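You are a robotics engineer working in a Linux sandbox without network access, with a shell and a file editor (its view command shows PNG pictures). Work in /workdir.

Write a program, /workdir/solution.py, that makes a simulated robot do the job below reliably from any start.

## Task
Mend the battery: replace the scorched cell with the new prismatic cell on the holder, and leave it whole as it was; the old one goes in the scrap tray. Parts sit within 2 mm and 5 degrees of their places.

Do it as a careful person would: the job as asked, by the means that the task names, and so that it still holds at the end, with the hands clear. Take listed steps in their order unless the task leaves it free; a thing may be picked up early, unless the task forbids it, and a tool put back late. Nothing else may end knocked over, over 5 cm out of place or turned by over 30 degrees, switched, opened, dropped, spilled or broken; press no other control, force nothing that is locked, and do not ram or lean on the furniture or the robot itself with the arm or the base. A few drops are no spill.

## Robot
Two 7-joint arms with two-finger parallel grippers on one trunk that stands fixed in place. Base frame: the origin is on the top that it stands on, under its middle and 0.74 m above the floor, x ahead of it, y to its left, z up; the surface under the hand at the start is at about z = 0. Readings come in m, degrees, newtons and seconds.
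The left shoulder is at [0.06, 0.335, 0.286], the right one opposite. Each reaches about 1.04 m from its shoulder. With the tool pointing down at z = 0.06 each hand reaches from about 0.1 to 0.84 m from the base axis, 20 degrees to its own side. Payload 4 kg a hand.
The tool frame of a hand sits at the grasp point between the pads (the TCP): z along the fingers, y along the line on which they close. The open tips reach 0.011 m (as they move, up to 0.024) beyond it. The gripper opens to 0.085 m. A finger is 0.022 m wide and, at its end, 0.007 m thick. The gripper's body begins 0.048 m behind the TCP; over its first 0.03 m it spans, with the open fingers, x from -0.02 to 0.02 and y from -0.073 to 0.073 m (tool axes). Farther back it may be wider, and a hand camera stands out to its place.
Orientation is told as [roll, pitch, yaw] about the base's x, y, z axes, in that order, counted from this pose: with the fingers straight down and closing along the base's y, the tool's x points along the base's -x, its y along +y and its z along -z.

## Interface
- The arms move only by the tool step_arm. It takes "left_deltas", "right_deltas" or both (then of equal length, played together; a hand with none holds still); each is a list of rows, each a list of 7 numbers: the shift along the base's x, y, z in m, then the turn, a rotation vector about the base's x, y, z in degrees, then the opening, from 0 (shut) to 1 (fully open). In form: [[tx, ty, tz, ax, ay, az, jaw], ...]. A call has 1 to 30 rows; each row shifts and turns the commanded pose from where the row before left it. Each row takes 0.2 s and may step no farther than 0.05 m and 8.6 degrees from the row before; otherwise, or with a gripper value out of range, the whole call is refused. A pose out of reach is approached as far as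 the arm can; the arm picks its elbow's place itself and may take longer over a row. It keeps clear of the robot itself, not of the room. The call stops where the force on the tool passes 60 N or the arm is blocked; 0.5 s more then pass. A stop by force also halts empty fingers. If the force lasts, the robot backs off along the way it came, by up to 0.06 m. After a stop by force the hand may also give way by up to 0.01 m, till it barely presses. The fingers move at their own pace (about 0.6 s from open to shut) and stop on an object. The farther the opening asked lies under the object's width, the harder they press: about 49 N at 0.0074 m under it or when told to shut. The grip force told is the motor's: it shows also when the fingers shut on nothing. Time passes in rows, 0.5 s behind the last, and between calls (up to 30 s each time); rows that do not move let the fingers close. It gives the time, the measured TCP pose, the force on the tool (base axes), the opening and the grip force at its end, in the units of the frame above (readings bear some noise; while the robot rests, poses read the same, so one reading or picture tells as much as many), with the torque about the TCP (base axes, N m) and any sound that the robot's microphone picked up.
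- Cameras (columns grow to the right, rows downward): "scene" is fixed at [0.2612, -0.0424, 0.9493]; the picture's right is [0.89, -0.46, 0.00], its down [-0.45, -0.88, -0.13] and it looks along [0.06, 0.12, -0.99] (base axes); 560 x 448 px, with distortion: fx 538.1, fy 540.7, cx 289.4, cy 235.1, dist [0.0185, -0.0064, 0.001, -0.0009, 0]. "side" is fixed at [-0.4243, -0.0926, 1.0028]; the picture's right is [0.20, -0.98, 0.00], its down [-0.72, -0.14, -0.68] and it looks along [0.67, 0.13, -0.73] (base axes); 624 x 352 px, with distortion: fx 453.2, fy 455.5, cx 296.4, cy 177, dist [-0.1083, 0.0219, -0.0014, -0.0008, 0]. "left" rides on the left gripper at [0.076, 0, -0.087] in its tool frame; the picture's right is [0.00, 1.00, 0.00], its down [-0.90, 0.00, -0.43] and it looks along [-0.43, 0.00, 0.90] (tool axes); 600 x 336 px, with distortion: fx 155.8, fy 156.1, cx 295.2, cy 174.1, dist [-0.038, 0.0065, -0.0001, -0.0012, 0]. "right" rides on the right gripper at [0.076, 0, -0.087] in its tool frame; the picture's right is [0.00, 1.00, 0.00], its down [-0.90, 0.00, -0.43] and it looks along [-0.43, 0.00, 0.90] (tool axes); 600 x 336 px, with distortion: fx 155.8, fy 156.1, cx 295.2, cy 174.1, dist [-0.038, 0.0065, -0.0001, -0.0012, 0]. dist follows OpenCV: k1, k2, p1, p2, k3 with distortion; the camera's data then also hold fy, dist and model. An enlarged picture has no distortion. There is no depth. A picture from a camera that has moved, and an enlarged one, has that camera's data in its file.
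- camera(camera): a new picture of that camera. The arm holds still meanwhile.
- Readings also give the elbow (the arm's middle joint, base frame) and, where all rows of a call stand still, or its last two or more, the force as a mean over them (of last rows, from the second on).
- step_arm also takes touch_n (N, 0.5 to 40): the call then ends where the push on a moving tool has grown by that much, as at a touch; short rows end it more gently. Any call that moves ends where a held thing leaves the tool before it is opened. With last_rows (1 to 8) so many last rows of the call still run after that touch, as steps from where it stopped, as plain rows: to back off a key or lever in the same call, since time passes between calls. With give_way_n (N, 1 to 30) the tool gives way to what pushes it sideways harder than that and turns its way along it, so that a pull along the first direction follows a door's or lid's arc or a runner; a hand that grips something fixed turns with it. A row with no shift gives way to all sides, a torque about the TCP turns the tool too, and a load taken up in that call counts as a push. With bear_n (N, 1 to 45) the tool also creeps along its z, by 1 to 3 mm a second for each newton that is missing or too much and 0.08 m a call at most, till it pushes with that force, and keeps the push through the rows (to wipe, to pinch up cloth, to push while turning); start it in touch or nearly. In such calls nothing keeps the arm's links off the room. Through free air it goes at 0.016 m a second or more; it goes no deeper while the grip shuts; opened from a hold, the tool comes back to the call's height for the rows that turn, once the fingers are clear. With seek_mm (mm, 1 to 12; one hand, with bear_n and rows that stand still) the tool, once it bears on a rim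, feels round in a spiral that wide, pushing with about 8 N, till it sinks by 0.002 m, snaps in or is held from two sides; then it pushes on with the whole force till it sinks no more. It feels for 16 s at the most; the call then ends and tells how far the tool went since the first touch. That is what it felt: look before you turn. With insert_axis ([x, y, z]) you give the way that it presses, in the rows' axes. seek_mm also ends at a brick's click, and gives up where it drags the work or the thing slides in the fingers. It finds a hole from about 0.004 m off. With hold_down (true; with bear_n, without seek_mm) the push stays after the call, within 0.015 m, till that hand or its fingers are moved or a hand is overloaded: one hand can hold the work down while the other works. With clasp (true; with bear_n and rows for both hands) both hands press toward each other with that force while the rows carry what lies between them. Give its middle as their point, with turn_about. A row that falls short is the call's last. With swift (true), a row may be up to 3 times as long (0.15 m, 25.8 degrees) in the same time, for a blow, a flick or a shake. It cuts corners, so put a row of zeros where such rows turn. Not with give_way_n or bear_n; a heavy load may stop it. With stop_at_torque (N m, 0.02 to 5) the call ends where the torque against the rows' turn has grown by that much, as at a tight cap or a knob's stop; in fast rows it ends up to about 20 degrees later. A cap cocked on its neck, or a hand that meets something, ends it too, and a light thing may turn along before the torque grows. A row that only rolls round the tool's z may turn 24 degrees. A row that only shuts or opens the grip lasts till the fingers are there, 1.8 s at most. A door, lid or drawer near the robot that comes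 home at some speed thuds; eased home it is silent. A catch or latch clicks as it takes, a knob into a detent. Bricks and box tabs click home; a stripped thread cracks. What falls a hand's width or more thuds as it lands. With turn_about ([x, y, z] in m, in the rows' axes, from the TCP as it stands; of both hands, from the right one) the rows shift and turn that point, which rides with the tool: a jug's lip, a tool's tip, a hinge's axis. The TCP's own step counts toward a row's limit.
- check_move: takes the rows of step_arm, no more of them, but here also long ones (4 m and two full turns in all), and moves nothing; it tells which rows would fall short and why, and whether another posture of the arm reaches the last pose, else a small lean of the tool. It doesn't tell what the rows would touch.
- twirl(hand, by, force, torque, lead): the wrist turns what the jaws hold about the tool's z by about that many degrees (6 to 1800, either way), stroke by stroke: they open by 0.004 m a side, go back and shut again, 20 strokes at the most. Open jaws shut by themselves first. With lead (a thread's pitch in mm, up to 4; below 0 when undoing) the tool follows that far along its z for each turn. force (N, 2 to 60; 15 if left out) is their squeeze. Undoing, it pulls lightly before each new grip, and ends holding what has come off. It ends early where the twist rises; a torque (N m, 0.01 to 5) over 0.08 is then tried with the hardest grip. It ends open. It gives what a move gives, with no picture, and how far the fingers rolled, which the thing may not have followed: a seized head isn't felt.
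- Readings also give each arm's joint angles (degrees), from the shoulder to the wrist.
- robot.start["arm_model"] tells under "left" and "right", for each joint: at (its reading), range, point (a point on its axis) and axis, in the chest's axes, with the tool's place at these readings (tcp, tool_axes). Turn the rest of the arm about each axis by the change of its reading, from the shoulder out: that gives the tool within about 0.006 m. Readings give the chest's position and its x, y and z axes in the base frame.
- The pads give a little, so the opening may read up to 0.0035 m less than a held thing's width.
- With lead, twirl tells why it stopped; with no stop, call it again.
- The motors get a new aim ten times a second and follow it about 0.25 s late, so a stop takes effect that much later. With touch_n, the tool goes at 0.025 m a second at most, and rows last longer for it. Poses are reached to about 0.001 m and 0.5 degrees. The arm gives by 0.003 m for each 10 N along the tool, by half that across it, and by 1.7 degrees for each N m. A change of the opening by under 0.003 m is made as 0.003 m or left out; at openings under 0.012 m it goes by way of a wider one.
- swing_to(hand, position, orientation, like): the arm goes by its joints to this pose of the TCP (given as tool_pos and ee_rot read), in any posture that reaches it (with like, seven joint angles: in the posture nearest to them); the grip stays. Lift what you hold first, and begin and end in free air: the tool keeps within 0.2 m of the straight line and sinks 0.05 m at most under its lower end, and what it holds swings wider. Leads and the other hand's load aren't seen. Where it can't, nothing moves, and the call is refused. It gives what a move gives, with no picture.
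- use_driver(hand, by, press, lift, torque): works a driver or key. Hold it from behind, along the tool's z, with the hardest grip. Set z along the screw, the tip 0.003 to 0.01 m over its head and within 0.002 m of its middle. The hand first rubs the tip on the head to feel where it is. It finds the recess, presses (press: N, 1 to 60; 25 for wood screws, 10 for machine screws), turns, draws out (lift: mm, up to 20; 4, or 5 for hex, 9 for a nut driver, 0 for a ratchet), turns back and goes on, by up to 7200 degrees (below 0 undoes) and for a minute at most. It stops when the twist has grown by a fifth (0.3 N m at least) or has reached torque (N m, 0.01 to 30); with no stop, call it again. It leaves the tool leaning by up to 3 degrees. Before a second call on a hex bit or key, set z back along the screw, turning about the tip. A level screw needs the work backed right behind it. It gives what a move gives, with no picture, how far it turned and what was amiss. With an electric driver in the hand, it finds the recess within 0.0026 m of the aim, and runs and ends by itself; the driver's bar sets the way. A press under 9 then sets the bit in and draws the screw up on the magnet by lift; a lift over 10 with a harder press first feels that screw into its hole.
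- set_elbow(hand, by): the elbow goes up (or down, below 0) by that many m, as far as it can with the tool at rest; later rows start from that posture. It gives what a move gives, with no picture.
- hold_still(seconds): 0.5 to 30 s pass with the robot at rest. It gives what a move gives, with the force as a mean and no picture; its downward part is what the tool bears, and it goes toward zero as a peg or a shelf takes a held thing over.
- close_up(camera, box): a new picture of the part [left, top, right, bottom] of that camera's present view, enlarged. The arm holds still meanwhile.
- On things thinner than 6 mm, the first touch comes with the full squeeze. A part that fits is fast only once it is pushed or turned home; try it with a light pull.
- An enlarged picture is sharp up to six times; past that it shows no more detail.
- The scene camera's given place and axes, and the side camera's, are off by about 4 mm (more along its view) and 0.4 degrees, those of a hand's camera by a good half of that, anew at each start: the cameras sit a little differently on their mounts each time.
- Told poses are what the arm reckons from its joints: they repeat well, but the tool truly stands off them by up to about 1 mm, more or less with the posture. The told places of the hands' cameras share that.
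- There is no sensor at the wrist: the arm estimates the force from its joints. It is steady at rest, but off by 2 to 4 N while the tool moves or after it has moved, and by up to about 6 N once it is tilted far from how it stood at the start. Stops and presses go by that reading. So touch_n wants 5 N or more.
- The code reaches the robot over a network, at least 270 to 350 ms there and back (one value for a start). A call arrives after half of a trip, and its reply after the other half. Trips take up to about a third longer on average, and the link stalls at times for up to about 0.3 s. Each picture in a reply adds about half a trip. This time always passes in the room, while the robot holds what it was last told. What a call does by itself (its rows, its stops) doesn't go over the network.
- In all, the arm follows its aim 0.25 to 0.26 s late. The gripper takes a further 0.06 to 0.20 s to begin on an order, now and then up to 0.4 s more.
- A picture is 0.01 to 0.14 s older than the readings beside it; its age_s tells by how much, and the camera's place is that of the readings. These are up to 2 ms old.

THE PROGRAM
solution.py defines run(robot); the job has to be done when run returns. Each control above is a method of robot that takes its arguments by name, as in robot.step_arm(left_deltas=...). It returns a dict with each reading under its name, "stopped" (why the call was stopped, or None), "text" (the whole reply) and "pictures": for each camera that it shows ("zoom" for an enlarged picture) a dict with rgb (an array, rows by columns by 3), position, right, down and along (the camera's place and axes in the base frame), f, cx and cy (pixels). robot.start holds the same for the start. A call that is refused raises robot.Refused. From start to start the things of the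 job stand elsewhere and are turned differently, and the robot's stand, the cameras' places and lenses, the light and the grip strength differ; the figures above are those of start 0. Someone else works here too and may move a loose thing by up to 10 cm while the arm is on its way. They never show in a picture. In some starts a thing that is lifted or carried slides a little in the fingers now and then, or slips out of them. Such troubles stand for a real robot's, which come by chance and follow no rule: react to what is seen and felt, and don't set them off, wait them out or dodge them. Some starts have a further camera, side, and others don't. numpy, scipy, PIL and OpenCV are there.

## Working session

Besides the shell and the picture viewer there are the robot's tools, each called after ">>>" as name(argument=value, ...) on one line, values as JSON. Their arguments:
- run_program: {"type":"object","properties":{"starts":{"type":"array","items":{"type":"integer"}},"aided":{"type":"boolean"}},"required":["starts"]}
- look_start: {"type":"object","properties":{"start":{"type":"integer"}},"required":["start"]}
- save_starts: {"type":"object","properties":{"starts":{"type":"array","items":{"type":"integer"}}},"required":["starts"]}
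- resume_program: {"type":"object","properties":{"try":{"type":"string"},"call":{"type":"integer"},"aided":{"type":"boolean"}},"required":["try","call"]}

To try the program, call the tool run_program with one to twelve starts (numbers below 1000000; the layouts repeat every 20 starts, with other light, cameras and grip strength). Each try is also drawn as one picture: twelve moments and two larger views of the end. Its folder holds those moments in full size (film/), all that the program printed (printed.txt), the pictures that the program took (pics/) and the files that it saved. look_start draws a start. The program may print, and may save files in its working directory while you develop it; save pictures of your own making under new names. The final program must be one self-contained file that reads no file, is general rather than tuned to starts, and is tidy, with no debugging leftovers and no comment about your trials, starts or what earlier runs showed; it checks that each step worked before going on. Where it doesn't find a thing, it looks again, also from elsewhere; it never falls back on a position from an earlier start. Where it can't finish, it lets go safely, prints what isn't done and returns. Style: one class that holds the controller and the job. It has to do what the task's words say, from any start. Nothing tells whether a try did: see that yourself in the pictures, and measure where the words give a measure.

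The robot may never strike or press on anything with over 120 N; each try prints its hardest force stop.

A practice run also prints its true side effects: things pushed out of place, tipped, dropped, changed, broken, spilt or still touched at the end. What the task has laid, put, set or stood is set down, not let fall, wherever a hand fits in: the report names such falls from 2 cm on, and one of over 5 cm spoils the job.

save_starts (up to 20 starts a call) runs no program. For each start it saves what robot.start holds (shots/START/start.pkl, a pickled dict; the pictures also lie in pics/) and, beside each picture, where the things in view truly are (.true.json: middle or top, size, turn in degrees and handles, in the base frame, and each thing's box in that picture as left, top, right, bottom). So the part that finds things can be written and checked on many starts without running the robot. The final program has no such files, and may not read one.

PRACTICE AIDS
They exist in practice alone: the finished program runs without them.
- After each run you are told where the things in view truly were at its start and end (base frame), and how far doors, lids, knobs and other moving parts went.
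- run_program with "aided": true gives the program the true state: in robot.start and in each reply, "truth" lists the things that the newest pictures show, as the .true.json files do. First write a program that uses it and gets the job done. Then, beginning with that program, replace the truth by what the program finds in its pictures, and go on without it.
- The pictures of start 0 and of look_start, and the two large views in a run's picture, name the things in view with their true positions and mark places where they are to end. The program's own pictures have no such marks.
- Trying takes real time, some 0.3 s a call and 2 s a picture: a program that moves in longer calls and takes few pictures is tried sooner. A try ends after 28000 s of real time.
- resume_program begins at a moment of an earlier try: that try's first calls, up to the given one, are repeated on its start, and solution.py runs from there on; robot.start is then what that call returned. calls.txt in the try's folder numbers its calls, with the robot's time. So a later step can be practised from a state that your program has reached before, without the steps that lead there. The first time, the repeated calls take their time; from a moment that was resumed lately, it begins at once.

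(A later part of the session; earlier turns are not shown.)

```bash
cd /workdir && sed -n 1,290p src/c_work.py
```

```text
    # ---- choosing grips and places
    def grips(self, name):
        """The grips that suit a part as it lies now, the plainest first."""
        grips = list(top_grips(name, name in self.fitted)) if tilt_of(self.where(name)) < 20 else []
        if name not in self.fitted:
            grips += [*side_grips(name, self.things[name]), *scooping_grips(name, self.things[name])]
        return sorted(grips, key=lambda grip: grip.cost)

    def pick_way(self, hand, name, grip, other_arm=NO_BALLS):
        target = self.where(name) @ grip.tool
        lifted = raised(target, LIFTS[name])
        near = ("battery",) if name in self.fitted else (name, *self.neighbours(name, 0.01))
        approaches = [backed(target, 0.1)] + [raised(target, 0.1)] * int(tilt_of(target @ DOWN) > 10)
        return cheapest(self.plan(hand, [entry, target, lifted], grip.opening, near, other_arm=other_arm)
                        for entry in approaches)

    def fit_ways(self, hand, name, held, opening):
        """Ways to look at the battery from beside it with a part in the hand and then to put it on."""
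        battery = self.things["battery"]
        target = battery @ self.seats[name] @ inverse(held)
        hover = raised(target, LIFTS[name] - 0.005)
        eye = carry(hover, [self.eyes[hand][0]])[0]
        lengthwise = 0.7 * battery[:3, 0] * np.dot(battery[:3, 3] - eye, battery[:3, 0])
        for side in (0.095, -0.095):
            beside = shifted(hover, lengthwise + side * battery[:3, 1])
            if next(self.ways(hand, [beside], opening, ("battery",), (name, held)), None):
                yield self.plan(hand, [beside, hover, target, backed(target, 0.07)], opening, ("battery",))

    def set_way(self, hand, name, held, opening, places, near, suits=None):
        """The best of the first few ways to set a held part down at one of some poses that suits."""
        def way_to(place):
            target = place @ inverse(held)
            lack = (0.005 if "tray" in near else 0.001) - fingertips(target, opening)[:, 2].min()
            if lack > 0.012 * tips_back(place) or target[2, 2] > -0.3:
                return None
            target = raised(target, max(lack, 0))
            way = self.plan(hand, [raised(target, 0.07), target, backed(target, 0.08)], opening, near, (name, held))
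            return way if way and (not suits or suits(place)) else None

        return cheapest(itertools.islice(filter(None, map(way_to, places)), 2))

    def tray_way(self, hand, held, opening):
        tray = self.things["tray"]
        places = (tray @ pose((x, 0, 0.004), yaw) @ rest for rest in rests("old cell")[:3]
                  for x in (0, 0.025, -0.025) for yaw in range(0, 360, 45))
        return self.set_way(hand, "old cell", held, opening, places, ("tray",))

    def parking_way(self, hand, name, held, opening, origin, stances, suits=None):
        """A way to stand a part, now at an origin, on a bare spot that is easy to get at and in nobody's way."""
        size = np.linalg.norm(MODELS[name]["bounds"][1, :2])
        places = MAP_PLACES[self.elbow_room > size + 0.03]
        points = np.c_[places, np.full(len(places), 0.01)]
        costs = np.linalg.norm(places - BENCH_MIDDLE, axis=1) + 0.3 * np.linalg.norm(places - origin[:2, 3], axis=1)
        costs += 0.3 * (np.linalg.norm(places - self.last_seen.get(name, origin)[:2, 3], axis=1) < 0.08)
        costs += 2 * np.maximum(0.12 - self.elbow_room[self.elbow_room > size + 0.03], 0)
        for arm in self.arms.values():
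            span = np.linalg.norm(places - arm["points"][0, :2], axis=1)
            costs += 3 * np.maximum(0.29 - span, 0) + np.maximum(span - 0.6, 0)
        for other, where in self.things.items():
            if other != name:
                gaps = box_distance(self.model(other)["bounds"], carry(inverse(where), points)) - size
                wanted = {"holder": 0.03, "tray": 0.04}.get(other, 0.085)
                costs += np.where(gaps < 0.02, np.inf, 4 * np.maximum(wanted - gaps, 0))
        ends = box_distance(HOLD_ROOM, carry(inverse(self.things["battery"]), points)) - size
        costs += 6 * np.maximum(0.01 - ends, 0) + 0.1 * self.setbacks * self.chance.random(len(costs))
        spots = []
        while len(spots) < 20 and costs.min() < np.inf:
            spots.append(places[costs.argmin()])
            costs[np.linalg.norm(places - spots[-1], axis=1) < 0.06] = np.inf
        heading = yaw_of(origin @ inverse(held) @ DOWN)
        for rest in stances:
            yaw = heading - yaw_of(rest @ inverse(held) @ DOWN)
            poses = (pose((*spot, 0), yaw + turn) @ rest for spot in spots for turn in (0, 60, -60, 120, -120, 180))
            if way := self.set_way(hand, name, held, opening, poses, ("bench",), suits):
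                return way
        return None

    def hold_ways(self, hand):
        """Ways for a hand to take the case by one of its ends, under the lid."""
        for end, (lean, flip) in itertools.product((pose(), FLIP), HOLD_LEANS):
            target = self.things["battery"] @ end @ pose((0.0575, 0, 0.027), pitch=lean) @ pose(yaw=flip) @ DOWN
            above = raised(backed(target, 0.025), 0.06)
            for poses in ([backed(target, 0.08), target], [above, backed(target, 0.025), target]):
                ways = list(itertools.islice(self.ways(hand, poses, FULL_OPENING, ("battery",)), 3))
                yield from ways
                if ways:
                    break

    def pull_plan(self, name, hands, other_arm=NO_BALLS):
        """The best way for one of some hands to pull a part off the battery, and its grip."""
        for _, grips in itertools.groupby(self.grips(name), key=lambda grip: grip.cost):
            plans = [(way._replace(cost=way.cost + grip.cost), grip) for grip in grips for hand in hands
                     if (way := self.pick_way(hand, name, grip, other_arm))]
            if plans:
                return min(plans, key=lambda plan: plan[0].cost)
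        return None

    def hold_plan(self, name):
        """The best way to hold the case that lets the other hand pull a part: (cost, hold, way, grip)."""
        best = (np.inf, None, None, None)
        for hold in sorted((way for hand in HANDS for way in self.hold_ways(hand)), key=lambda way: way.cost)[:12]:
            if hold.cost < best[0] - 10:
                arm = self.balls(hold.hand, hold.postures[[0, -1]], FULL_OPENING).reshape(-1, 4)
                plan = self.pull_plan(name, [OTHER[hold.hand]], arm)
                if plan and hold.cost + plan[0].cost < best[0]:
                    best = (hold.cost + plan[0].cost, hold, *plan)
        return best

    def nudge_plan(self, hand, name):
        """A small shift and turn of the battery, counted from where it first stood, that gives room for a hold."""
        now, tool, best = self.things.pop("battery"), self.tool(hand), (np.inf, None, None)
        for nudge in grid((0, -0.024, 0.024), (0, -0.024, 0.024), (0, -22, 22)):
            x, y, yaw = nudge - self.nudge
            moved = shifted(now @ pose(yaw=yaw), (x, y, 0))
            path = line_through([tool, moved @ inverse(now) @ tool], 0.006, 4)
            if self.plan(hand, [path[len(path) // 2], path[-1]], self.opening(hand), ("bench",),
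                         ("battery", inverse(tool) @ now)):
                self.things["battery"] = moved
                cost = self.hold_plan(name)[0] + 600 * np.hypot(*nudge[:2]) + 0.5 * abs(nudge[2])
                del self.things["battery"]
                best = min(best, (cost, nudge, moved), key=lambda plan: plan[0])
        self.things["battery"] = now
        return best[1:]

    # ---- handling
    def carrier(self, name):
        return next((hand for hand in HANDS if self.load[hand] and self.load[hand][0] == name), None)

    def reach_in(self, hand, target):
        """Go the last stretch to a grip, feeling for anything in the way."""
        start = self.tool(hand)
        if self.move(hand, [target], 0.005, touch_n=10):
            self.move(hand, [start], 0.01)
            raise Setback(f"the {hand} hand met something on its way in")
        self.settle_at(hand, target)

    def close_on(self, hand, name, width):
        opening = self.opening(hand)
        self.set_jaw(hand, 0)
        if abs(self.opening(hand) - width) > 0.004:
            self.set_jaw(hand, opening)
            self.move(hand, [backed(self.tool(hand), 0.05)], 0.01)
            raise Setback(f"the {hand} hand did not get hold of the {name}")

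    def take_hold(self, hold, planned):
        """Close the waiting hand on the end of the case, which was at a planned pose, and bear down on it."""
        poses = [self.things["battery"] @ inverse(planned) @ each for each in hold.poses]
        poses = [raised(each, -self.things["battery"][2, 3]) for each in poses]
        self.move(hold.hand, [*poses[:-1], backed(poses[-1], 0.025)][1:], 0.015)
        self.reach_in(hold.hand, poses[-1])
        self.close_on(hold.hand, "case", 0.06)
        self.hold_exit = poses[-2::-1]
        self.rows(hold.hand, [(0, 0, -0.0015, 0, 0, 0)] * 2)

    def let_go_of_case(self):
        hand, self.holder = self.holder, None
        if hand and self.hold_exit:
            poses, self.hold_exit = self.hold_exit, None
            self.rows(hand, [(0, 0, 0.0015, 0, 0, 0)] * 2)
            self.set_jaw(hand, FULL_OPENING)
            self.move(hand, poses, 0.012)

    def check_unmoved(self, name, planned):
        distance, angle = apart(nearer_way_round(self.things[name], planned), planned)
        if distance > 0.012 or angle > 12:
            raise Setback(f"the {name} has been moved")

    def grasp(self, name, way, grip, hold=None):
        """Look at a part from just above it and close the fingers on it; a hold on the case is taken first."""
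        hand, seen = way.hand, "battery" if name in self.fitted else name
        planned = self.things[seen]
        self.set_jaw(hand, grip.opening)
        self.begin(way)
        if hold:
            self.look(hand, seen)
            self.check_unmoved(seen, planned)
            self.take_hold(hold, nearer_way_round(planned, self.things[seen]))
        self.move(hand, [line_through(way.poses[:2], 0.021)[3]], 0.02)
        self.look(hand, seen)
        self.check_unmoved(seen, planned)
        twins = [(self.where(name) @ turn @ grip.tool, grip.held @ turn) for turn in (pose(), FLIP)]
        target, centred = min(twins, key=lambda twin: apart(twin[0], way.poses[1])[1])
        self.move(hand, [shifted(target, 0.3 * (way.poses[0] - way.poses[1])[:3, 3])], 0.01)
        self.reach_in(hand, target)
        self.close_on(hand, name, grip.width)
        held = inverse(self.tool(hand)) @ target @ centred
        held[1, 3] = centred[1, 3]
        self.load[hand] = name, held
        if name not in self.fitted:
            if not self.look_at_load(hand) or apart(held, self.load[hand][1])[0] > 0.008:
                self.release(hand, grip.opening, way.poses[0])
                raise Setback(f"the {hand} hand has a poor grip on the {name}")
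            del self.things[name]

    def pull(self, name):
        """Draw a part straight up out of its seat while the other hand holds the case down."""
        self.empty_hands()
        _, hold, way, grip = self.hold_plan(name)
        if not hold and self.clear_round_battery():
            _, hold, way, grip = self.hold_plan(name)
        if not hold:
            return self.pull_alone(name)
        self.set_jaw(hold.hand, FULL_OPENING)
        self.begin(hold)
        self.holder = hold.hand
        self.grasp(name, way, grip, hold)
        hand, start = way.hand, self.tool(way.hand)
        if not self.comes_off(hand, (0.012, 0.008, 0.008, 0.004)):
            self.release(hand, grip.opening, backed(start, 0.06))
            raise Setback(f"the {name} does not come off")
        self.lift_off(hand, name, start)
        return self.let_go_of_case()

    def clear_round_battery(self):
        """Move the loose parts that crowd the battery or its ends; tells whether there were any."""
        moved = False
        for name in [name for name in WORK_GRIPS if name in self.things]:
            inside = carry(inverse(self.things["battery"]), [self.middle(name)])
            crowds = "battery" in self.neighbours(name, 0.05) or box_distance(HOLD_ROOM, inside)[0] < 0
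            parking = self.parking(self.things[name], name, rests(name)[:1])
            if crowds and "tray" not in self.neighbours(name, 0) and self.best_grip(name, parking):
                self.set_down(self.fetch(name, parking))
                moved = True
        return moved

    def pull_alone(self, name):
        """With no room for a hold, lift a part a little: either it comes off or the battery can be nudged by it."""
        plan = self.pull_plan(name, HANDS)
        if not plan:
            raise Setback(f"no hand can get at the {name}")
        self.grasp(name, *plan)
        hand, start = plan[0].hand, self.tool(plan[0].hand)
        if self.comes_off(hand, (0.01,)):
            return self.lift_off(hand, name, start)
        nudge, moved = self.nudge_plan(hand, name)
        if moved is not None:
            target = moved @ inverse(self.things["battery"]) @ self.tool(hand)
            self.rows(hand, [(0, 0, 0.002, 0, 0, 0)] * 4)
            self.move(hand, line_through([self.tool(hand), raised(target, (self.tool(hand) - target)[2, 3])], 0.004, 3))
            self.rows(hand, [(0, 0, -0.002, 0, 0, 0)] * 4)
            self.things["battery"], self.nudge = moved, nudge
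        self.release(hand, plan[1].opening, backed(self.tool(hand), 0.07))
        self.look(hand, "battery")
        raise Setback("there was no room to hold the case")

    def comes_off(self, hand, rises):
        """Pull upward in stages till the load is light; if it stays heavy, ease off again."""
        resting, risen = self.upward_force(hand), 0
        self.sounds = []
        for rise in rises:
            stopped = self.rows(hand, [(0, 0, 0.002, 0, 0, 0)] * round(rise / 0.002) + [np.zeros(6)])
            risen = 0.004 if stopped else risen + rise
            if stopped:
                break
            if resting - self.upward_force(hand) < 8:
                return True
        self.rows(hand, [(0, 0, -risen / 6, 0, 0, 0)] * 6)
        return False

    def lift_off(self, hand, name, start):
        self.fitted.discard(name)
        self.cell_is_tight |= "cell" in name and self.heard("pop")
        self.move(hand, [raised(start, LIFTS[name])], 0.01)

    def release(self, hand, opening, way_out):
        self.load[hand] = None
        self.set_jaw(hand, opening)
        self.move(hand, [way_out], 0.015)

    def release_opening(self, hand):
        return min(self.opening(hand) + 0.022, FULL_OPENING)

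    def aim(self, hand, place, planned):
        """The tool pose that brings the load, as it now lies in the fingers, to a place."""
        target = place @ inverse(self.load[hand][1])
        if apart(target, planned)[1] > 12 or apart(target, planned)[0] > 0.03:
            raise Setback(f"the {self.load[hand][0]} has shifted in the fingers")
        return target

    def lower(self, hand, target, force):
        """Lower the load till it touches; gives how far the tool then is over the target."""
        touched = self.move(hand, [raised(target, 0.012)], 0.005, touch_n=force + 2)
        if not (touched or self.move(hand, [raised(target, -0.008)], 0.003, touch_n=force)):
            return -np.inf
        return (self.tool(hand) - target)[2, 3]

    def set_down(self, way):
        """Stand the load where a way leads, let go and see where it stands."""
        hand, (name, planned) = way.hand, self.load[way.hand]
        self.begin(way)
```

```bash
cd /workdir && sed -n 291,560p src/c_work.py
```

```text
        if "tray" in way.near and not self.setbacks:
            before = self.things["tray"]
            self.look(hand, "tray")
            self.check_unmoved("tray", before)
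        leeway = 0.006 if self.look_at_load(hand) else 0.035
        place = way.poses[1] @ planned
        target = self.aim(hand, place, way.poses[1])
        self.settle_at(hand, raised(target, 0.06))
        height = self.lower(hand, target, 7)
        if tips_back(place) and height < 0:
            self.move(hand, [target])
        elif not -0.007 < height < leeway:
            self.move(hand, [way.poses[0]], 0.015)
            raise Setback(f"the {name} did not come to rest where it should")
        self.things[name] = settled(name, place)
        self.fallen.discard(name)
        self.release(hand, self.release_opening(hand), backed(self.tool(hand), 0.07))
        self.look(hand, name)

    def parking(self, origin, name, stances):
        return lambda hand, held, opening: self.parking_way(hand, name, held, opening, origin, stances)

    def park(self, hand, onward=None):
        """Set the load down on the bench, if possible where a plain grip can take it onward."""
        def suits(place):
            self.things[name] = place
            plan = self.best_grip(name, onward, 1)
            del self.things[name]
            return bool(plan)

        name, held = self.load[hand]
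        load = hand, name, held, self.release_opening(hand), self.tool(hand) @ held
        upright, tipping, others = ways_up(name)
        way = (onward and self.parking_way(*load, upright, suits)) or self.parking_way(*load, upright + tipping + others)
        if not way:
            raise Setback(f"no place to put the {name} down")
        self.set_down(way)

    def empty_hands(self):
        for hand in HANDS:
            if self.load[hand]:
                self.park(hand)

    def fetch(self, name, onward):
        """Get a loose part into a hand that can bring it where it is to go, by way of a better place if need be.

        onward(hand, held, opening) gives the way on from the grip, if there is one.
        """
        for _ in range(5):
            if hand := self.carrier(name):
                if way := onward(hand, self.load[hand][1], self.release_opening(hand)):
                    return way
                self.park(hand, onward)
            self.empty_hands()
            way, grip = self.best_grip(name, onward) or self.relay_grip(name)
            self.grasp(name, way, grip)
            self.move(way.hand, [raised(self.tool(way.hand), LIFTS[name])], 0.015)
        raise Setback(f"cannot bring the {name} to its place")

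    def best_grip(self, name, onward, dearest=np.inf):
        """The best way to a loose part and grip on it from which there is a way onward."""
        best, least = None, np.inf
        for grip, hand in itertools.product(self.grips(name), HANDS):
            if grip.cost < min(least - 40, dearest) and (way := self.pick_way(hand, name, grip)):
                lying, state = self.things.pop(name), self.state
                self.state = {**state, hand + "_joint angles": way.postures[-1]}
                further = onward(hand, grip.held, min(grip.width + 0.022, FULL_OPENING))
                self.things[name], self.state = lying, state
                if further and grip.cost + way.cost + further.cost < least:
                    best, least = (way, grip), grip.cost + way.cost + further.cost
        return best

    def relay_grip(self, name):
        """A grip by which a part can be stood upright at a better place, or at least be turned toward that."""
        origin = self.things[name]
        upright, tipping, others = ways_up(name)
        for stances in (upright, tipping, [rest for rest in others if rest[2, 2] > origin[2, 2] + 0.5], others):
            if stances and (plan := self.best_grip(name, self.parking(origin, name, stances))):
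                return plan
        self.push_clear(name)
        self.things.pop(name, None)
        self.last_seen.setdefault(name, origin)
        raise Setback(f"no hand could get at the {name} where it lay")

    def room_round(self, name, where):
        """How far a loose part at a pose would be from all else."""
        cells = (carry(where, box_corners(MODELS[name]["bounds"]))[:, :2] - MAP_ORIGIN[:2]) / MAP_PITCH
        return min(*self.gaps_round(name, where).values(), *ndimage.map_coordinates(self.elbow_room, cells.T, order=1))

    def push_ways(self, name):
        """Ways for shut fingers to push a part along the bench to where there is more room, the roomiest first."""
        where, body, pushes = self.things[name], MODELS[name]["boxes"][0], []
        corners, room = carry(where, box_corners(body)), self.room_round(name, where)
        floor = corners[:, 2].min() * (corners[:, 2].min() > 0.012)
        for yaw, length in itertools.product(range(0, 360, 15), (0.05, 0.09, 0.13)):
            rooms = [self.room_round(name, shifted(where, pose(yaw=yaw)[:3, 0] * run)) for run in np.arange(length, 0, -0.02)]
            if min(rooms) > min(room, 0.01) - 0.004 and rooms[0] > room + 0.01:
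                pushes.append((min(rooms[0], 0.06) - 0.1 * length + 0.005 * self.setbacks * self.chance.random(), yaw, length))
        for (_, yaw, length), aside in itertools.product(ranked(pushes), (0, 0.012, -0.012)):
            line = pose((*corners.mean(0)[:2], floor), yaw) @ pose((0, aside, 0))
            trail = grid(np.arange(-0.09, 0, 0.002), [0], [0.004, 0.015, 0.03, 0.045])
            behind = trail[box_distance(body, carry(inverse(where) @ line, trail)) < 0.022, 0].min(initial=0)
            for turn, lean, hand in itertools.product((90, -90, 0, 180), (0, 25, -25), HANDS):
                start = line @ pose((behind, 0, 0), turn, lean) @ DOWN
                start = backed(start, (floor + 0.003 - fingertips(start, 0)[:, 2].min()) / -start[2, 2])
                end = shifted(start, (length + 0.012) * line[:3, 0])
                if self.plan(hand, [raised(start, 0.1), start], 0, (name, *self.neighbours(name, 0.03))):
                    near, lying = ("bench", *self.neighbours(name, 0.03)), self.things.pop(name)
                    way = self.plan(hand, [raised(start, 0.1), start, end, raised(end, 0.1)], 0, near)
                    self.things[name] = lying
                    if way:
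                        yield way

    def push_clear(self, name):
        """Push a part that can't be gripped out into the open; it then has to be found again."""
        way = next(self.push_ways(name), None)
        if not way:
            return
        above, start, end, _ = way.poses
        self.set_jaw(way.hand, 0)
        self.begin(way._replace(poses=[above, start], postures=way.postures[:6], near=tuple(self.things)))
        self.reach_in(way.hand, start)
        self.last_seen[name] = shifted(self.things.pop(name), (end - start)[:3, 3])
        self.move(way.hand, [end], 0.005, touch_n=10)
        self.move(way.hand, [shifted(self.tool(way.hand), 0.1 * (start - end)[:3, 3] + (0, 0, 0.1))], 0.015)

    def fit(self, name):
        """Put a part on the battery, lined up by sight, and press it home."""
        def onward(hand, held, opening):
            if tilt_of(inverse(held) @ DOWN) > (13 if "cell" in name else 36) or abs(held[1, 1]) < 0.9:
                return None
            return cheapest(self.fit_ways(hand, name, held, opening))

        if name in self.fitted:
            self.pull(name)
        elif self.setbacks > 1 and not self.carrier(name):
            self.clear_round_battery()
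        way = self.fetch(name, onward)
        hand, planned = way.hand, self.things["battery"]
        self.begin(way)
        self.look(hand, "battery")
        self.check_unmoved("battery", planned)
        for height in (LIFTS[name] - 0.005, LIFTS[name] - 0.018):
            if not self.look_at_load(hand):
                self.park(hand)
                raise Setback(f"cannot see how the {name} lies in the hand")
            target = self.aim(hand, self.things["battery"] @ self.seats[name], way.poses[2])
            self.move(hand, [raised(self.tool(hand), max(target[2, 3] + height - self.tool(hand)[2, 3], 0))])
            self.settle_at(hand, raised(target, height))
        self.sounds = []
        if not (-0.007 < self.lower(hand, target, 8) < 0.005 and self.press(hand, name)):
            self.move(hand, [raised(target, LIFTS[name])], 0.01)
            raise Setback(f"the {name} does not go home")
        self.fitted.add(name)
        self.release(hand, self.release_opening(hand), backed(self.tool(hand), 0.07))
        self.sight(hand, "battery")

    def press(self, hand, name):
        """Push on in small steps till the part snaps home, and ease off again; tells whether it is home."""
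        slides_in = "cell" in name and not self.cell_is_tight
        resting, pushed, stopped = self.upward_force(hand), 0, None
        while not (self.heard("snap") or stopped or pushed > 0.04):
            if self.upward_force(hand) - resting > (15 if slides_in else 49):
                break
            stopped = self.rows(hand, [(0, 0, -0.001, 0, 0, 0)] * 2)
            pushed += 0.002
        if not stopped:
            self.rows(hand, [(0, 0, pushed / 5, 0, 0, 0)] * 4)
        return self.heard("snap") or "cell" in name or not self.comes_off(hand, (0.01,))

    # ---- the job
    def take_off(self, name):
        if name in self.fitted:
            self.pull(name)
        if not self.carrier(name) and "battery" in self.neighbours(name, 0.03):
            self.fetch(name, self.parking(self.things[name], name, rests(name)))
        self.empty_hands()

    def find_scorched_cell(self):
        """Tell the scorched cell by its burnt vent, and which way round it sits by its red pole."""
        view = self.look(self.look_at_battery(), "battery")
        battery, patch = self.things["battery"], grid([-0.002, 0, 0.002], [-0.002, 0, 0.002], [0.081])
        vents = [np.mean(labels_at(view, carry(battery @ seat, patch)) == DARK) for seat in POCKETS]
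        if sorted(vents)[-1] < 0.7 or sorted(vents)[-2] > 0.3:
            raise Setback("cannot tell which cell is scorched")
        pocket, pole = int(np.argmax(vents)), grid([-0.007, 0.007], [-0.02, -0.015, -0.01], [0.081])
        seat = max((POCKETS[pocket], POCKETS[pocket] @ FLIP),
                   key=lambda each: np.mean(labels_at(view, carry(battery @ each, pole)) == RED))
        self.pocket, self.seats["old cell"], self.seats["new cell"] = pocket, seat, seat
        self.fitted.add("old cell")

    def scrap_old_cell(self):
        if "old cell" in self.fitted:
            self.pull("old cell")
        if not self.is_in_tray() or ("old cell" in self.fallen and self.best_grip("old cell", self.tray_way)):
            if self.setbacks and (hand := self.stand_over("tray", self.things["tray"])):
                self.look(hand, "tray")
            way = self.fetch("old cell", self.tray_way)
            self.set_down(way)
            self.look(way.hand, "tray")
        if not self.is_in_tray():
            raise Setback("the old cell is not in the tray")

    def is_in_tray(self):
        if "old cell" not in self.things:
            return False
        inside = inverse(self.things["tray"]) @ self.things["old cell"]
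        corners = carry(inside, box_corners(MODELS["old cell"]["boxes"][0]))
        return bool(np.all(np.abs(corners[:, :2]) < (0.077, 0.062)) and corners[:, 2].min() < 0.012)

    def clear_hands(self):
        """Let go of what is still held, as safely as can be, and lift the hands away from the work."""
        self.let_go_of_case()
        for hand, side in SIDES.items():
            if self.load[hand] and self.setbacks < 3:
                self.park(hand)
            elif self.load[hand]:
                self.lower(hand, raised(self.tool(hand), 0.03 - self.tool(hand)[2, 3]), 7)
                self.release(hand, self.release_opening(hand), backed(self.tool(hand), 0.07))
            if self.tool(hand)[2, 3] < 0.25:
                self.visit([hand], [pose((0.36, side * 0.3, SURVEY_HEIGHT), yaw) @ DOWN for yaw in range(0, 360, 90)])

    def recover(self):
        """Get back to a known state: the case let go, and all that has got away found again."""
        self.let_go_of_case()
        for name in ("battery", "tray", *WORK_GRIPS):
            if name in self.last_seen and name not in {*self.things, *self.fitted} and not self.carrier(name):
                self.find_again(name)

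    def attempt(self, step, *arguments):
        """Try a step till it works, recovering from setbacks; tells whether it did."""
        for self.setbacks in range(ATTEMPTS):
            try:
                if step != self.clear_hands:
                    self.recover()
                step(*arguments)
                return True
            except Setback as setback:
                print("Setback:", setback)
        return False

    def mend(self):
        steps = [("find the parts", self.survey), ("take off the lid", self.take_off, "lid"),
                 ("take off the bridge", self.take_off, "bridge"), ("find the scorched cell", self.find_scorched_cell),
                 ("put the scorched cell in the tray", self.scrap_old_cell), ("put in the new cell", self.fit, "new cell"),
                 ("put the bridge back", self.fit, "bridge"), ("put the lid back", self.fit, "lid")]
        while steps and self.attempt(*steps[0][1:]):
            steps.pop(0)
        self.attempt(self.clear_hands)
        print("Not done: " + "; ".join(step[0] for step in steps) if steps else "The battery is mended.")


def run(robot):
    BatteryMender(robot).mend()
```

```bash
cd /workdir && cat src/x_shift.py src/x_log.py && cat sm.sh && ls runs | tail -8 && ls runs/028_*
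```

```text
class Shifter(Logged):
    """practice only: the belief about the battery or the tray is put off, as if it had been moved"""
    def attempt(s, step, *a):
        if not hasattr(s, "dice"):
            s.dice = np.random.default_rng(int(s.robot.start["pictures"]["scene"]["rgb"].sum()) % 2**31); s.k = 0
            s.when = [(int(s.dice.integers(1, 4)), "battery"), (int(s.dice.integers(5, 8)), "battery"), (4, "tray")]
        for k, name in s.when:
            for _ in range(200 * (k == s.k)):
                old = s.things[name]; d = pose(yaw=s.dice.uniform(0, 360))[:3, 0] * s.dice.uniform(0.04, 0.09)
                new = shifted(old @ pose(yaw=s.dice.uniform(-15, 15)), d)
                cells = (carry(new, box_corners(s.model(name)["bounds"]))[:, :2] - MAP_ORIGIN[:2]) / MAP_PITCH
                if min(s.gaps_round(name, new).values()) > 0.02 and ndimage.map_coordinates(s.elbow_room, cells.T, order=1).min() > 0.02:
                    s.things[name] = new; s.say("DROP-SHIFT", name, d * 1000); break
        s.k += 1
        return super().attempt(step, *a)
def run(robot):
    m = Shifter(robot)
    pickle.dump(dict(robot.start), open("start.pkl", "wb"))
    try: m.mend()
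    except Exception: builtins.print(traceback.format_exc()); builtins.print(traceback.format_exc(), file=LOG, flush=True)


# ---- dev logging
import pickle, traceback, os, builtins
BIG = ("room", "bench", "elbow_room")
np.set_printoptions(precision=1, suppress=True, linewidth=200)
_fit = fit_edges
SH = []
LOG = open("log.txt", "w")
def fit_edges(*a, **k):
    r = _fit(*a, **k); SH.append(round(float(r[1]), 2)); return r
def print(*a):
    builtins.print(*a, file=LOG, flush=True); "Setback" in str(a[0]) or builtins.print(" ".join(map(str, a))[:90])

class Logged(BatteryMender):
    n = 0
    recent = []
    def say(s, *a): builtins.print("[%d %.0fs]" % (s.n, s.state["clock"]), *a, file=LOG, flush=True)
    def call(s, control, **k):
        s.n += 1
        r = super().call(control, **k)
        hd = [l for l in s.state["text"].splitlines() if l.startswith("heard")]
        if (r and "as much as was asked" not in r) or hd: s.say("   ", control, "STOPPED:" if r else "", (r or "")[:110], hd)
        return r
    def close_up(s, *a, **k):
        s.lastview = super().close_up(*a, **k); s.recent.append(s.lastview); del s.recent[:-2]; return s.lastview
    def pack(s, v):
        v = dict(v); v["smooth"] = cv2.imencode(".jpg", v["smooth"].round().astype(np.uint8), [1, 97])[1]; del v["labels"]
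        v["cover"] = cv2.imencode(".png", (v["cover"] * 5000).astype(np.uint16))[1]; return v
    def dump(s, kind, name, **k):
        with open("looks.pkl", "ab") as f:
            pickle.dump(dict(k, kind=kind, name=name, n=s.n, view=s.pack(s.lastview), fitted=set(s.fitted), pocket=s.pocket, seats=dict(s.seats), things=dict(s.things), truth=s.state.get("truth")), f)
    def err(s, name, T):
        best = None
        for t in s.state.get("truth") or []:
            if "centre" not in t or {"battery": "case", "new cell": "prismatic", "old cell": "scorched"}.get(name, name) not in t["name"] or (name == "battery" and "lid" in t["name"]): continue
            c = carry(T, (CASE if name == "battery" else MODELS[name])["bounds"]).mean(0); d = (c - t["centre"]) * 1000
            sym = 180 if name in ("lid", "tray") or (name == "battery" and "lid" in s.fitted) else 360
            if best is None or np.linalg.norm(d) < best[0]:
                dy = (yaw_of(T) - t["yaw"] + sym / 2) % sym - sym / 2
                best = np.linalg.norm(d), "d%s yaw%.1f tilt%.1f/%.1f%s" % (d, dy, tilt_of(T), t.get("tilt", 0), " BAD" if np.linalg.norm(d[:2]) > 3.5 or abs(dy) > 2.5 and tilt_of(T) < 20 or abs(tilt_of(T) - t.get("tilt", 0)) > 5 else "")
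    def measure_near(s, name, guess, view):
        SH.clear(); r = super().measure_near(name, guess, view); s.dump("look", name, guess=guess, lean=False, result=r)
        s.say("look", name, SH, "NONE " + str(s.err(name, guess)) if r is None else "moved %.1f %s" % (1000 * apart(guess, r)[0], s.err(name, r)))
        return r
    def inspect(s, name, guess):
        SH.clear(); s.recent.clear(); r = super().inspect(name, guess)
        if s.recent: s.dump("inspect", name, guess=guess, result=r, views=[s.pack(v) for v in s.recent])
        s.say("inspect", name, guess[:3, 3] * 1000, SH, "NONE " + str(s.err(name, guess)) if r is None else s.err(name, r))
        return r
    def push_clear(s, name):
        s.say("push_clear", name); super().push_clear(name); s.say("pushed", name not in s.things)
    def look_at_load(s, h):
        SH.clear(); name, before = s.load[h]
        r = super().look_at_load(h); s.dump("load", name, tool=s.tool(h), held=before, result=s.load[h][1])
        s.say("load", h, name, SH, "" if r else "NONE", "slid", 1000 * (s.load[h][1] - before)[:3, 3], turn_between(before, s.load[h][1]), s.err(name, s.tool(h) @ s.load[h][1]))
        return r
    def close_on(s, h, name, w):
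        try: super().close_on(h, name, w)
        finally: s.say("close", h, name, "%.1f" % (1000 * s.opening(h)), "lean %.0f" % tilt_of(s.tool(h) @ DOWN), np.array(s.state[h + "_force"]), s.state[h + "_finger_force"])
    def rows(s, h, rows, **k):
        try: return super().rows(h, rows, **k)
        finally:
            if len(rows) < 9 and np.abs(np.array(rows)[:, :2]).max() == 0 and s.load[h]:
                s.say("    z", h, "%.1f" % (1000 * s.tool(h)[2, 3]), np.array(s.state[h + "_force"]), np.array(s.state[OTHER[h] + "_force"]))
    def lower(s, h, t, f):
        r = super().lower(h, t, f); s.say("lower", h, s.load[h][0], "%.1f" % (1000 * r), 1000 * (s.tool(h) - t)[:2, 3], np.array(s.state[h + "_force"]), "at %.2f %.2f" % tuple(t[:2, 3])); return r
    def attempt(s, step, *a):
        s.say("==", step.__name__, *a, {k: "%.3f %.3f %.0f" % (*v[:2, 3], yaw_of(v)) for k, v in s.things.items()} if step.__name__ == "take_off" and a == ("lid",) else "", s.pocket if step.__name__ == "scrap_old_cell" else "")
        return super().attempt(step, *a)
    def find_again(s, name, *a):
        try: super().find_again(name, *a)
        finally: s.say("find_again", name, "on seat" if name in s.fitted else name in s.things and (s.things[name][:3, 3] * 1000, round(tilt_of(s.things[name])), s.neighbours(name, 0.02), s.err(name, s.things[name])),
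                       "TRUE", [(t["centre"], t["yaw"], t.get("tilt", 0)) for t in s.state.get("truth") or [] if "centre" in t and {"new cell": "prismatic", "old cell": "scorched"}.get(name, name) in t["name"]])
    def recover(s):
        if s.room is not None:
            if not os.path.exists("big.pkl"):
                pickle.dump({k: getattr(s, k) for k in BIG}, open("big.pkl", "wb"))
            with open("states.pkl", "ab") as f:
                pickle.dump({k: v for k, v in vars(s).items() if k not in BIG + ("robot", "state", "lastview", "models", "waypoints", "arms", "lenses")} | {"n": s.n, "state": {k: v for k, v in s.state.items() if k not in ("pictures", "arm_model")}}, f)
        super().recover()
    def nudge_plan(s, *a):
        r = super().nudge_plan(*a); s.say("nudge", r[0] if r[0] is None else r[0] * (1000, 1000, 1)); return r

def run(robot):
    m = Logged(robot)
    pickle.dump(dict(robot.start), open("start.pkl", "wb"))
    try: m.mend()
    except Exception: builtins.print(traceback.format_exc()); builtins.print(traceback.format_exc(), file=LOG, flush=True)
# summary of a run's logs
for d in runs/$1_start*; do echo "=== $d"; grep -E "Setback|BAD|NONE|STOPPED|find_again|nudge|Traceback|Error|DROP|Not done|mended|push" $d/log.txt | uniq -c | sed -E 's/^ +1 //; s/; the commanded pose is now the measured one//; s/array//' | cut -c1-${2:-210}; done
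025_start31
025_start34
026_start34
027_start34
028_start35
028_start36
028_start37
028_start40
runs/028_start35:
big.pkl
calls.txt
film
film.png
log.txt
looks.pkl
pics
printed.txt
solution.py
start.pkl
states.pkl

runs/028_start36:
big.pkl
calls.txt
film
film.png
log.txt
looks.pkl
pics
printed.txt
solution.py
start.pkl
states.pkl

runs/028_start37:
big.pkl
calls.txt
film
film.png
log.txt
looks.pkl
pics
printed.txt
solution.py
start.pkl
states.pkl

runs/028_start40:
big.pkl
calls.txt
film
film.png
log.txt
looks.pkl
pics
printed.txt
solution.py
start.pkl
states.pkl
```

```bash
cd /workdir && sed -n 312,324p src/a_head.py; sh sm.sh 028 170 | head -230
```

```text
    return np.vstack([finger, np.array(finger) * (1, -1, 1, 1), body])


MAST_BOXES = np.array([[(-0.05, -0.045, 0), (0.052, 0.045, 0.085)], [(-0.105, -0.03, 0.06), (0.068, 0.03, 0.135)],
                       [(-0.3, -0.16, 0.8), (-0.05, 0.16, 1.0)]])
MAST_BALLS = np.c_[beads((-0.008, 0, 0.14), (-0.185, 0, 0.8), 26), np.full(26, 0.023)]
HAND_BALL_COUNT, LINK_BALL_COUNT = len(hand_balls(0)), 19
NO_BALLS = np.zeros((0, 4))
HAND_EYE = (0.076, 0, -0.087)
MAP_ORIGIN, MAP_SHAPE, MAP_PITCH, MAP_TALLEST = np.array([-0.4, -0.9, 0.005]), (140, 175, 90), 0.01, 28
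MAP_PLACES = (MAP_ORIGIN[:2] + MAP_PITCH * grid(*map(np.arange, MAP_SHAPE[:2]))).reshape(*MAP_SHAPE[:2], 2)


=== runs/028_start35
[123 216s] DROP-SHIFT battery [85.5 -5.8  0. ]
[131 231s] look battery [0.03, 0.0] NONE d[85.7 -4.8  0. ] yaw-6.5 tilt0.0/0.0 BAD
Setback: the battery is not where it was
[145 258s] find_again battery (([ 241.8, -138.9,    0.2]), 0, (), 'd[0.8 0.1 0.2] yaw0.3 tilt0.0/0.0') TRUE [([0.241, -0.139, 0.031], -77.0, 0), ([0.42, 0.191, 0.039], -1
[148 270s] DROP-SHIFT tray [-18.8 -59.3   0. ]
[183 339s] look tray [0.01, 0.0] NONE d[-16.8 -57.3  -0. ] yaw6.5 tilt0.0/0.0 BAD
Setback: the tray is not where it was
[196 369s] find_again tray (([249.7, 169.3,   1.7]), 0, (), 'd[-0.3 -0.7  1.7] yaw0.1 tilt0.0/0.0') TRUE [([0.25, 0.17, 0.015], -90.0, 0)]
[295 542s] DROP-SHIFT battery [76.  38.6  0. ]
[311 572s] look battery [0.02, 0.0] NONE d[75.4 39.3  0.1] yaw5.5 tilt0.0/0.0 BAD
Setback: the battery is not where it was
[320 592s] inspect battery [ 317.4 -100.7    0. ] [] NONE d[75.4 39.3  0. ] yaw5.5 tilt0.0/0.0 BAD
[343 644s] find_again battery False TRUE [([0.242, -0.14, 0.031], -77.0, 0), ([0.412, 0.333, 0.453], -108.0, 0)]
Setback: cannot find the battery
[353 664s] inspect battery [ 317.4 -100.7    0. ] [] NONE d[75.4 39.3  0. ] yaw5.5 tilt0.0/0.0 BAD
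[371 702s] find_again battery False TRUE [([0.242, -0.14, 0.031], -77.0, 0), ([0.412, 0.333, 0.453], -108.0, 0)]
Setback: cannot find the battery
[379 721s] find_again battery (([ 242.6, -139.8,   -0.2]), 0, (), 'd[ 0.6  0.2 -0.2] yaw0.2 tilt0.0/0.0') TRUE [([0.242, -0.14, 0.031], -77.0, 0), ([0.412, 0.333, 0.453],
The battery is mended.
=== runs/028_start36
[76 148s] DROP-SHIFT battery [-64.9  -3.4   0. ]
[85 171s] look battery [0.01, 0.06] NONE d[-64.   -4.3  -0.2] yaw167.6 tilt0.0/0.0 BAD
Setback: the battery is not where it was
[99 215s] find_again battery (([301.1,  81. ,  -1. ]), 0, (), 'd[ 0.1  0.  -1. ] yaw-179.6 tilt0.0/0.0 BAD') TRUE [([0.301, 0.081, 0.031], -118.0, 0), ([0.35, -0.349, 0.0
[138 294s] DROP-SHIFT tray [-47.2 -10.9   0. ]
[173 373s] look tray [0.38, 0.0] moved 19.9 d[-27.2  -0.4   1.4] yaw0.0 tilt0.0/0.0 BAD
Setback: the tray has been moved
[180 389s] look tray [0.41, 0.34] moved 18.0 d[-9.2  0.   1.4] yaw0.1 tilt0.0/0.0 BAD
[197 419s] DROP-SHIFT battery [-63.2  19.7   0. ]
[247 534s] look battery [0.03, 0.01] NONE d[-64.   19.6  -0.3] yaw10.7 tilt0.0/0.0 BAD
Setback: the battery is not where it was
[256 554s] find_again battery (([301.2,  80.1,  -0.6]), 0, (), 'd[-0.8  0.1 -0.6] yaw0.6 tilt0.0/0.0') TRUE [([0.302, 0.08, 0.031], -118.0, 0), ([0.35, -0.349, 0.039], -1
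Setback: the new cell does not go home
[297 633s] look bridge [0.33, 0.08] NONE d[ -3.8 -52.4   0.3] yaw-0.1 tilt0.0/0.0 BAD
Setback: the bridge is not where it was
[306 654s] find_again bridge (([343.7, -48.8,   0.2]), 0, (), 'd[-0.3  0.2  0.2] yaw-0.1 tilt0.0/0.0') TRUE [([0.344, -0.049, 0.01], -118.0, 0)]
The battery is mended.
=== runs/028_start37
[37 58s] DROP-SHIFT battery [-22.7  50.6   0. ]
[53 107s] look battery [0.0, 0.0] NONE d[-23.7  48.6  -0. ] yaw3.5 tilt0.0/0.0 BAD
Setback: the battery is not where it was
[61 117s] inspect battery [ 232. -146.    0.] [0.24, 0.24, 0.01, 0.02, 0.01, 0.02] NONE d[ 1. -0. -0.] yaw0.0 tilt0.0/0.0
[105 213s] find_again battery False TRUE [([0.273, -0.248, 0.031], 171.0, 0), ([0.273, -0.248, 0.087], 171.0, 0)]
Setback: cannot find the battery
[113 234s] find_again battery (([ 273.3, -247.3,   -0.2]), 0, (), 'd[ 0.3  0.7 -0.2] yaw0.3 tilt0.0/0.0') TRUE [([0.273, -0.248, 0.031], 171.0, 0), ([0.273, -0.248, 0.087
      3 Setback: the left arm finds no free way
[207 429s]     swing_to STOPPED: stopped (right hand): the held thing left the tool ['heard: thud']
Setback: the bridge slipped out of the right hand
[222 464s] find_again bridge (([ 329.1, -145.2,    0.6]), 0, ('lid',), 'd[-0.9 -0.2  0.6] yaw-0.2 tilt0.0/0.0') TRUE [([0.33, -0.145, 0.01], -155.0, 0)]
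[224 476s] DROP-SHIFT tray [ 1.3 42.2  0. ]
[262 562s] look tray [0.11, 0.05] NONE d[ 3.3 42.2 -0. ] yaw11.8 tilt0.0/0.0 BAD
Setback: the tray is not where it was
[279 602s] find_again tray (([299.8, 119.7,   1.2]), 0, (), 'd[-0.2 -0.3  1.2] yaw-0.1 tilt0.0/0.0') TRUE [([0.3, 0.12, 0.015], -90.0, 0)]
[359 759s] push_clear bridge
[359 759s] pushed False
Setback: no hand could get at the bridge where it lay
[370 781s] find_again bridge (([ 330.3, -144.9,    3.9]), 5, ('lid',), 'd[ 0.5 -0.7  3.9] yaw-0.0 tilt4.8/0.0') TRUE [([0.33, -0.145, 0.01], -155.0, 0)]
[370 781s] push_clear bridge
[370 781s] pushed False
Setback: no hand could get at the bridge where it lay
[378 805s] find_again bridge (([ 330.2, -145.1,    4. ]), 3, ('lid',), 'd[ 0.2 -0.7  3.9] yaw0.1 tilt3.5/0.0') TRUE [([0.33, -0.145, 0.01], -155.0, 0)]
[378 805s] push_clear bridge
[378 805s] pushed False
Setback: no hand could get at the bridge where it lay
[386 830s] inspect bridge [ 328. -146.    0.] [0.52, 0.36, 0.36, 0.16, 0.38, 0.37, 0.56, 0.57, 0.57, 0.56, 0.58, 0.42, 0.57, 0.56, 0.62, 0.43, 0.62] d[ 0.5 -0.8  3.7] yaw
[386 830s] find_again bridge (([ 330.3, -144.9,    3.7]), 5, ('lid',), 'd[ 0.5 -0.8  3.7] yaw-0.0 tilt5.3/0.0 BAD') TRUE [([0.33, -0.145, 0.01], -155.0, 0)]
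[386 830s] push_clear bridge
[386 830s] pushed False
Setback: no hand could get at the bridge where it lay
[402 880s] find_again bridge (([ 329.2, -145. ,    0.2]), 0, ('lid',), 'd[-0.8 -0.   0.2] yaw-0.1 tilt0.0/0.0') TRUE [([0.33, -0.145, 0.01], -155.0, 0)]
[402 880s] push_clear bridge
[402 880s] pushed False
Setback: no hand could get at the bridge where it lay
[411 909s] find_again bridge (([ 330.1, -144.1,    1.4]), 0, ('lid',), 'd[0.1 0.9 1.4] yaw-0.1 tilt0.0/0.0') TRUE [([0.33, -0.145, 0.01], -155.0, 0)]
[411 909s] push_clear bridge
[419 937s] pushed True
Setback: no hand could get at the bridge where it lay
[432 962s] find_again bridge (([ 359.3, -161.6,   -1.1]), 0, ('battery',), 'd[ 0.3 -0.6 -1.1] yaw0.5 tilt0.0/0.0') TRUE [([0.359, -0.161, 0.01], -130.0, 0)]
The battery is mended.
=== runs/028_start40
[31 54s] DROP-SHIFT battery [11.8 46.5  0. ]
[45 101s] look battery [0.31, 0.05] NONE d[ 5.8 36.5 -0. ] yaw-14.3 tilt0.0/0.0 BAD
Setback: the battery is not where it was
[62 136s] find_again battery (([357.4,  20.1,  -0.6]), 0, (), 'd[-0.6  1.1 -0.6] yaw0.3 tilt0.0/0.0') TRUE [([0.358, 0.019, 0.031], -109.0, 0), ([0.358, 0.019, 0.087], -1
[147 292s] DROP-SHIFT tray [77.8 -7.1  0. ]
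[179 363s] look tray [0.04, 0.0] NONE d[78.8 -8.1 -0. ] yaw0.3 tilt0.0/0.0 BAD
Setback: the tray is not where it was
[191 385s] find_again tray (([457.9, 155.1,   1. ]), 0, (), 'd[0.9 0.1 1. ] yaw-0.6 tilt0.0/0.0') TRUE [([0.457, 0.155, 0.015], 151.0, 0)]
[238 471s] DROP-SHIFT battery [-71.1  39.3   0. ]
[252 495s] look battery [0.0, 0.01] NONE d[-72.1  39.2  -0.3] yaw12.0 tilt0.0/0.0 BAD
Setback: the battery is not where it was
[263 520s] inspect battery [354.  18.   0.] [0.62, 0.62, 0.61, 0.11, 0.16, 0.07] d[ 0.  -0.9 -0.3] yaw-179.9 tilt0.0/0.0 BAD
[263 520s] find_again battery (([355. ,  17.1,  -0.3]), 0, (), 'd[ 0.  -0.9 -0.3] yaw0.1 tilt0.0/0.0') TRUE [([0.355, 0.018, 0.031], -107.0, 0), ([0.261, 0.211, 0.039], -
The battery is mended.
```

```bash
cd /workdir && cat ed.py lk.py t.py dry.py && cat dryfall.py | head -40
```

```text
H,C,L,W='src/a_head.py','src/b_core.py','src/c_look.py','src/c_work.py'
def sub(f,a,b,n=1):
    s=open(f).read(); assert s.count(a)>=1,(f,a); assert n==0 or s.count(a)==n,(f,a,s.count(a)); open(f,'w').write(s.replace(a,b))
def between(f,a,b,new):
    s=open(f).read(); i=s.index(a); j=s.index(b,i); open(f,'w').write(s[:i]+new+s[j:])
"""offline bench on saved looks"""
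import glob,pickle,sys,time
from dv import PAL,save,sheet,eul
import solution as S
from solution import *
np.set_printoptions(precision=2,suppress=True,linewidth=200)
def loads(f):
    L=[]; f=open(f,'rb')
    while True:
        try: L.append(pickle.load(f))
        except EOFError: return L
def looks(pat='runs/0*/looks.pkl',want=lambda l:True):
    for f in sorted(glob.glob(pat)):
        for l in loads(f):
            l['run']=f.split('/')[1]
            if want(l): yield l
def unpack(l):
    v=dict(l['view']); v['rgb']=cv2.imdecode(v['smooth'],1); v['smooth']=v['rgb'].astype(np.float32); v['labels']=colour_labels(v['smooth']); v['cover']=cv2.imdecode(v['cover'],-1).astype(np.float32)/5000
    return v
def overlay(model,T,v,im=None):
    im=v['rgb'].copy() if im is None else im
    pts,ac,pix,sc=S.find_edges(model,T,v,.001,False); uv=project(v,carry(T,pts))[0]
    for a,b,c,s in zip(uv,pix,ac,sc):
        ok=np.isfinite(b[0]) and abs((a-b)@c)/s<.0006
        cv2.circle(im,tuple(np.rint(a*16).astype(int)),14,(0,255,255) if ok else (255,0,255),-1,cv2.LINE_AA,4)
    return im
def mender(l):
    m=BatteryMender.__new__(BatteryMender); m.fitted,m.pocket,m.seats,m.things,m.models=l['fitted'],l['pocket'],l['seats'],l['things'],MC; return m
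MC={}
def err(l,T):
    name=l['name']; best=None
    for t in l['truth'] or []:
        if "centre" not in t or {"battery":"case","new cell":"prismatic","old cell":"scorched"}.get(name,name) not in t["name"] or (name=="battery" and "lid" in t["name"]): continue
        c=carry(T,(CASE if name=="battery" else MODELS[name])["bounds"]).mean(0); d=(c-t["centre"])*1000
        sym=180 if name in("lid","tray") or (name=="battery" and "lid" in l['fitted']) else 360
        if best is None or np.linalg.norm(d)<np.linalg.norm(best[:3]):
            best=np.r_[d,(yaw_of(T)-t["yaw"]+sym/2)%sym-sym/2 if tilt_of(T)<20 else 0,tilt_of(T)-t.get("tilt",0)]
    return best
def label(im,s): cv2.putText(im,s,(4,14),0,.45,(255,255,0),1,cv2.LINE_AA); return im
from lk import *
import collections
_f=S.fit_edges; SH=[]
def fe(*a,**k):
    r=_f(*a,**k); SH.append(round(float(r[1]),2)); return r
S.fit_edges=fe
E=collections.defaultdict(list)
for l in looks(want=lambda l:l['kind']==sys.argv[1]):
    v=unpack(l); SH.clear(); m=mender(l)
    if l['kind']=='load': T=S.fit_in_hand(MODELS[l['name']],l['tool'],l['held'],v); G=l['tool']@l['held']; old=l['tool']@l['result']
    else: T=m.measure_near(l['name'],l['guess'],v); G=l['guess']; old=l['result']
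    e=err(l,T) if T is not None else None
    sc=match_scores(m.model(l['name']),(G if T is None else T)[None],[v],400,0)[0]
    if e is not None: E[l['name']].append(np.r_[e,max(SH),sc])
    if e is None or np.linalg.norm(e[:3])>3.5 or abs(e[3])>2 or abs(e[4])>2.5 or max(SH)<.45 or sc<.2: print(l['run'],l['n'],l['name'],SH,'sc %.2f'%sc,'err',e,'| guess',err(l,G),'| old',old is not None and err(l,old),flush=True)
for k,e in E.items(): e=np.array(e); print(k,len(e),'rms',np.sqrt((e[:,:5]**2).mean(0)),'share',np.percentile(e[:,5],[0,10,50]),'score',np.percentile(e[:,6],[0,10,50]))
"""dry run of the whole job on the kinematic stand-in, with perfect sight"""
from mock import *
import sys,time,io,contextlib
from solution import *
class Dry(BatteryMender):
    def survey(s): pass
    def sight(s,h,n): return True
    def comes_off(s,h,r): return bool(s.holder) or 'cell' in s.load[h][0]
    def nudge_plan(s,h,n):
        r=super().nudge_plan(h,n); s.log.append('nudge%s'%r[0]); return r
    def look(s,h,n): return None
    def look_at_load(s,h): return True
    def find_scorched_cell(s):
        s.look_at_battery(); p=s.P; s.pocket,s.seats['old cell'],s.seats['new cell']=p,POCKETS[p],POCKETS[p]; s.fitted.add('old cell')
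    def close_on(s,h,n,w):
        s.robot.width[h]=w; s.set_jaw(h,0); s.log.append('%s:%s%d'%(n,h[0],round(tilt_of(s.tool(h)@DOWN))))
    def lower(s,h,t,f): s.move(h,[t]); return 0
    def press(s,h,n): s.log.append('fit'); return True
    def find_again(s,n): s.things[n]=s.last_seen[n]; s.log.append('pushed(%.2f,%.2f)'%tuple(s.things[n][:2,3]))
    def set_down(s,w):
        s.log.append('set(%.2f,%.2f)'%tuple(w.poses[1][:2,3])); super().set_down(w)
S.ATTEMPTS=3
def dry(i,P,edit=None):
    d=pickle.load(open(f'shots/{i}/map.pkl','rb')); r=Mock(i); r.q=d['q']; r.start.update(r.reply())
    m=Dry(r); m.things=d['things']; m.room=d['room'].astype(np.float32); m.elbow_room=d['elbow_room']; m.bench=d['elbow_room']>0; m.P=P; m.log=[]
    from dv import truth
    if abs((yaw_of(m.things['battery'])-truth(i)['battery case']['yaw']+180)%360-180)>90: m.things['battery']=m.things['battery']@FLIP
    if edit: edit(m)
    t=time.time(); b=io.StringIO()
    with contextlib.redirect_stdout(b): m.mend()
    L=b.getvalue().splitlines()
    print(i,P,'%.0fs cpu %.0fs %d calls %d sw'%(time.time()-t,r.t,r.n,r.swings),' '.join(m.log),'|',sorted(set(L[:-1])),L[-1][:40],flush=True)
    return m
if __name__=='__main__':
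    for i in map(int,sys.argv[1:]): dry(i,2)
"""plan-only test: a part lies fallen at random places; can it be brought to its goal?"""
from dry import *
import collections
def trial(i,name,k,seed):
    rng=np.random.default_rng(seed)
    d=pickle.load(open(f'shots/{i}/map.pkl','rb')); r=Mock(i); r.q=d['q']; r.start.update(r.reply())
    m=Dry(r); m.things=d['things']; m.room=d['room'].astype(np.float32); m.elbow_room=d['elbow_room']; m.bench=d['elbow_room']>0; m.log=[]
    m.pocket=2; m.seats['old cell']=m.seats['new cell']=POCKETS[2]; m.things.pop('new cell')
    m.fitted={'old cell':set(),'new cell':set(),'bridge':{'new cell'},'lid':{'new cell','bridge'}}[name]
    rest=rests(name)[k]
    while True:
        p=m.things['battery'][:2,3]+rng.normal(0,.15,2); T=pose((*p,0),rng.uniform(0,360))@rest
        P=carry(T,np.vstack([load_balls(MODELS[name])[:,:3]]))
        c=np.rint((P[:,:2]-MAP_ORIGIN[:2])/MAP_PITCH).astype(int)
        if (c<0).any() or (c>=MAP_SHAPE[:2]).any() or m.elbow_room[c[:,0],c[:,1]].min()<.02: continue
        m.things[name]=T
        if not m.neighbours(name,0.002): break
    t=time.time(); b=io.StringIO()
    with contextlib.redirect_stdout(b): ok=m.attempt(m.scrap_old_cell) if name=='old cell' else m.attempt(m.fit,name)
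    print('OK  ' if ok else 'FAIL',i,name,k,seed,'at %.2f %.2f'%tuple(p),m.neighbours(name,.03) if name in m.things else '','%.0fs cpu'%(time.time()-t),' '.join(m.log),'|',sorted(set(b.getvalue().splitlines())),flush=True)
    return m
if __name__=='__main__':
    S.ATTEMPTS=4
    name,k=sys.argv[1],int(sys.argv[2])
    for seed in range(int(sys.argv[3]),int(sys.argv[4])): trial(seed%20,name,k,seed)
```

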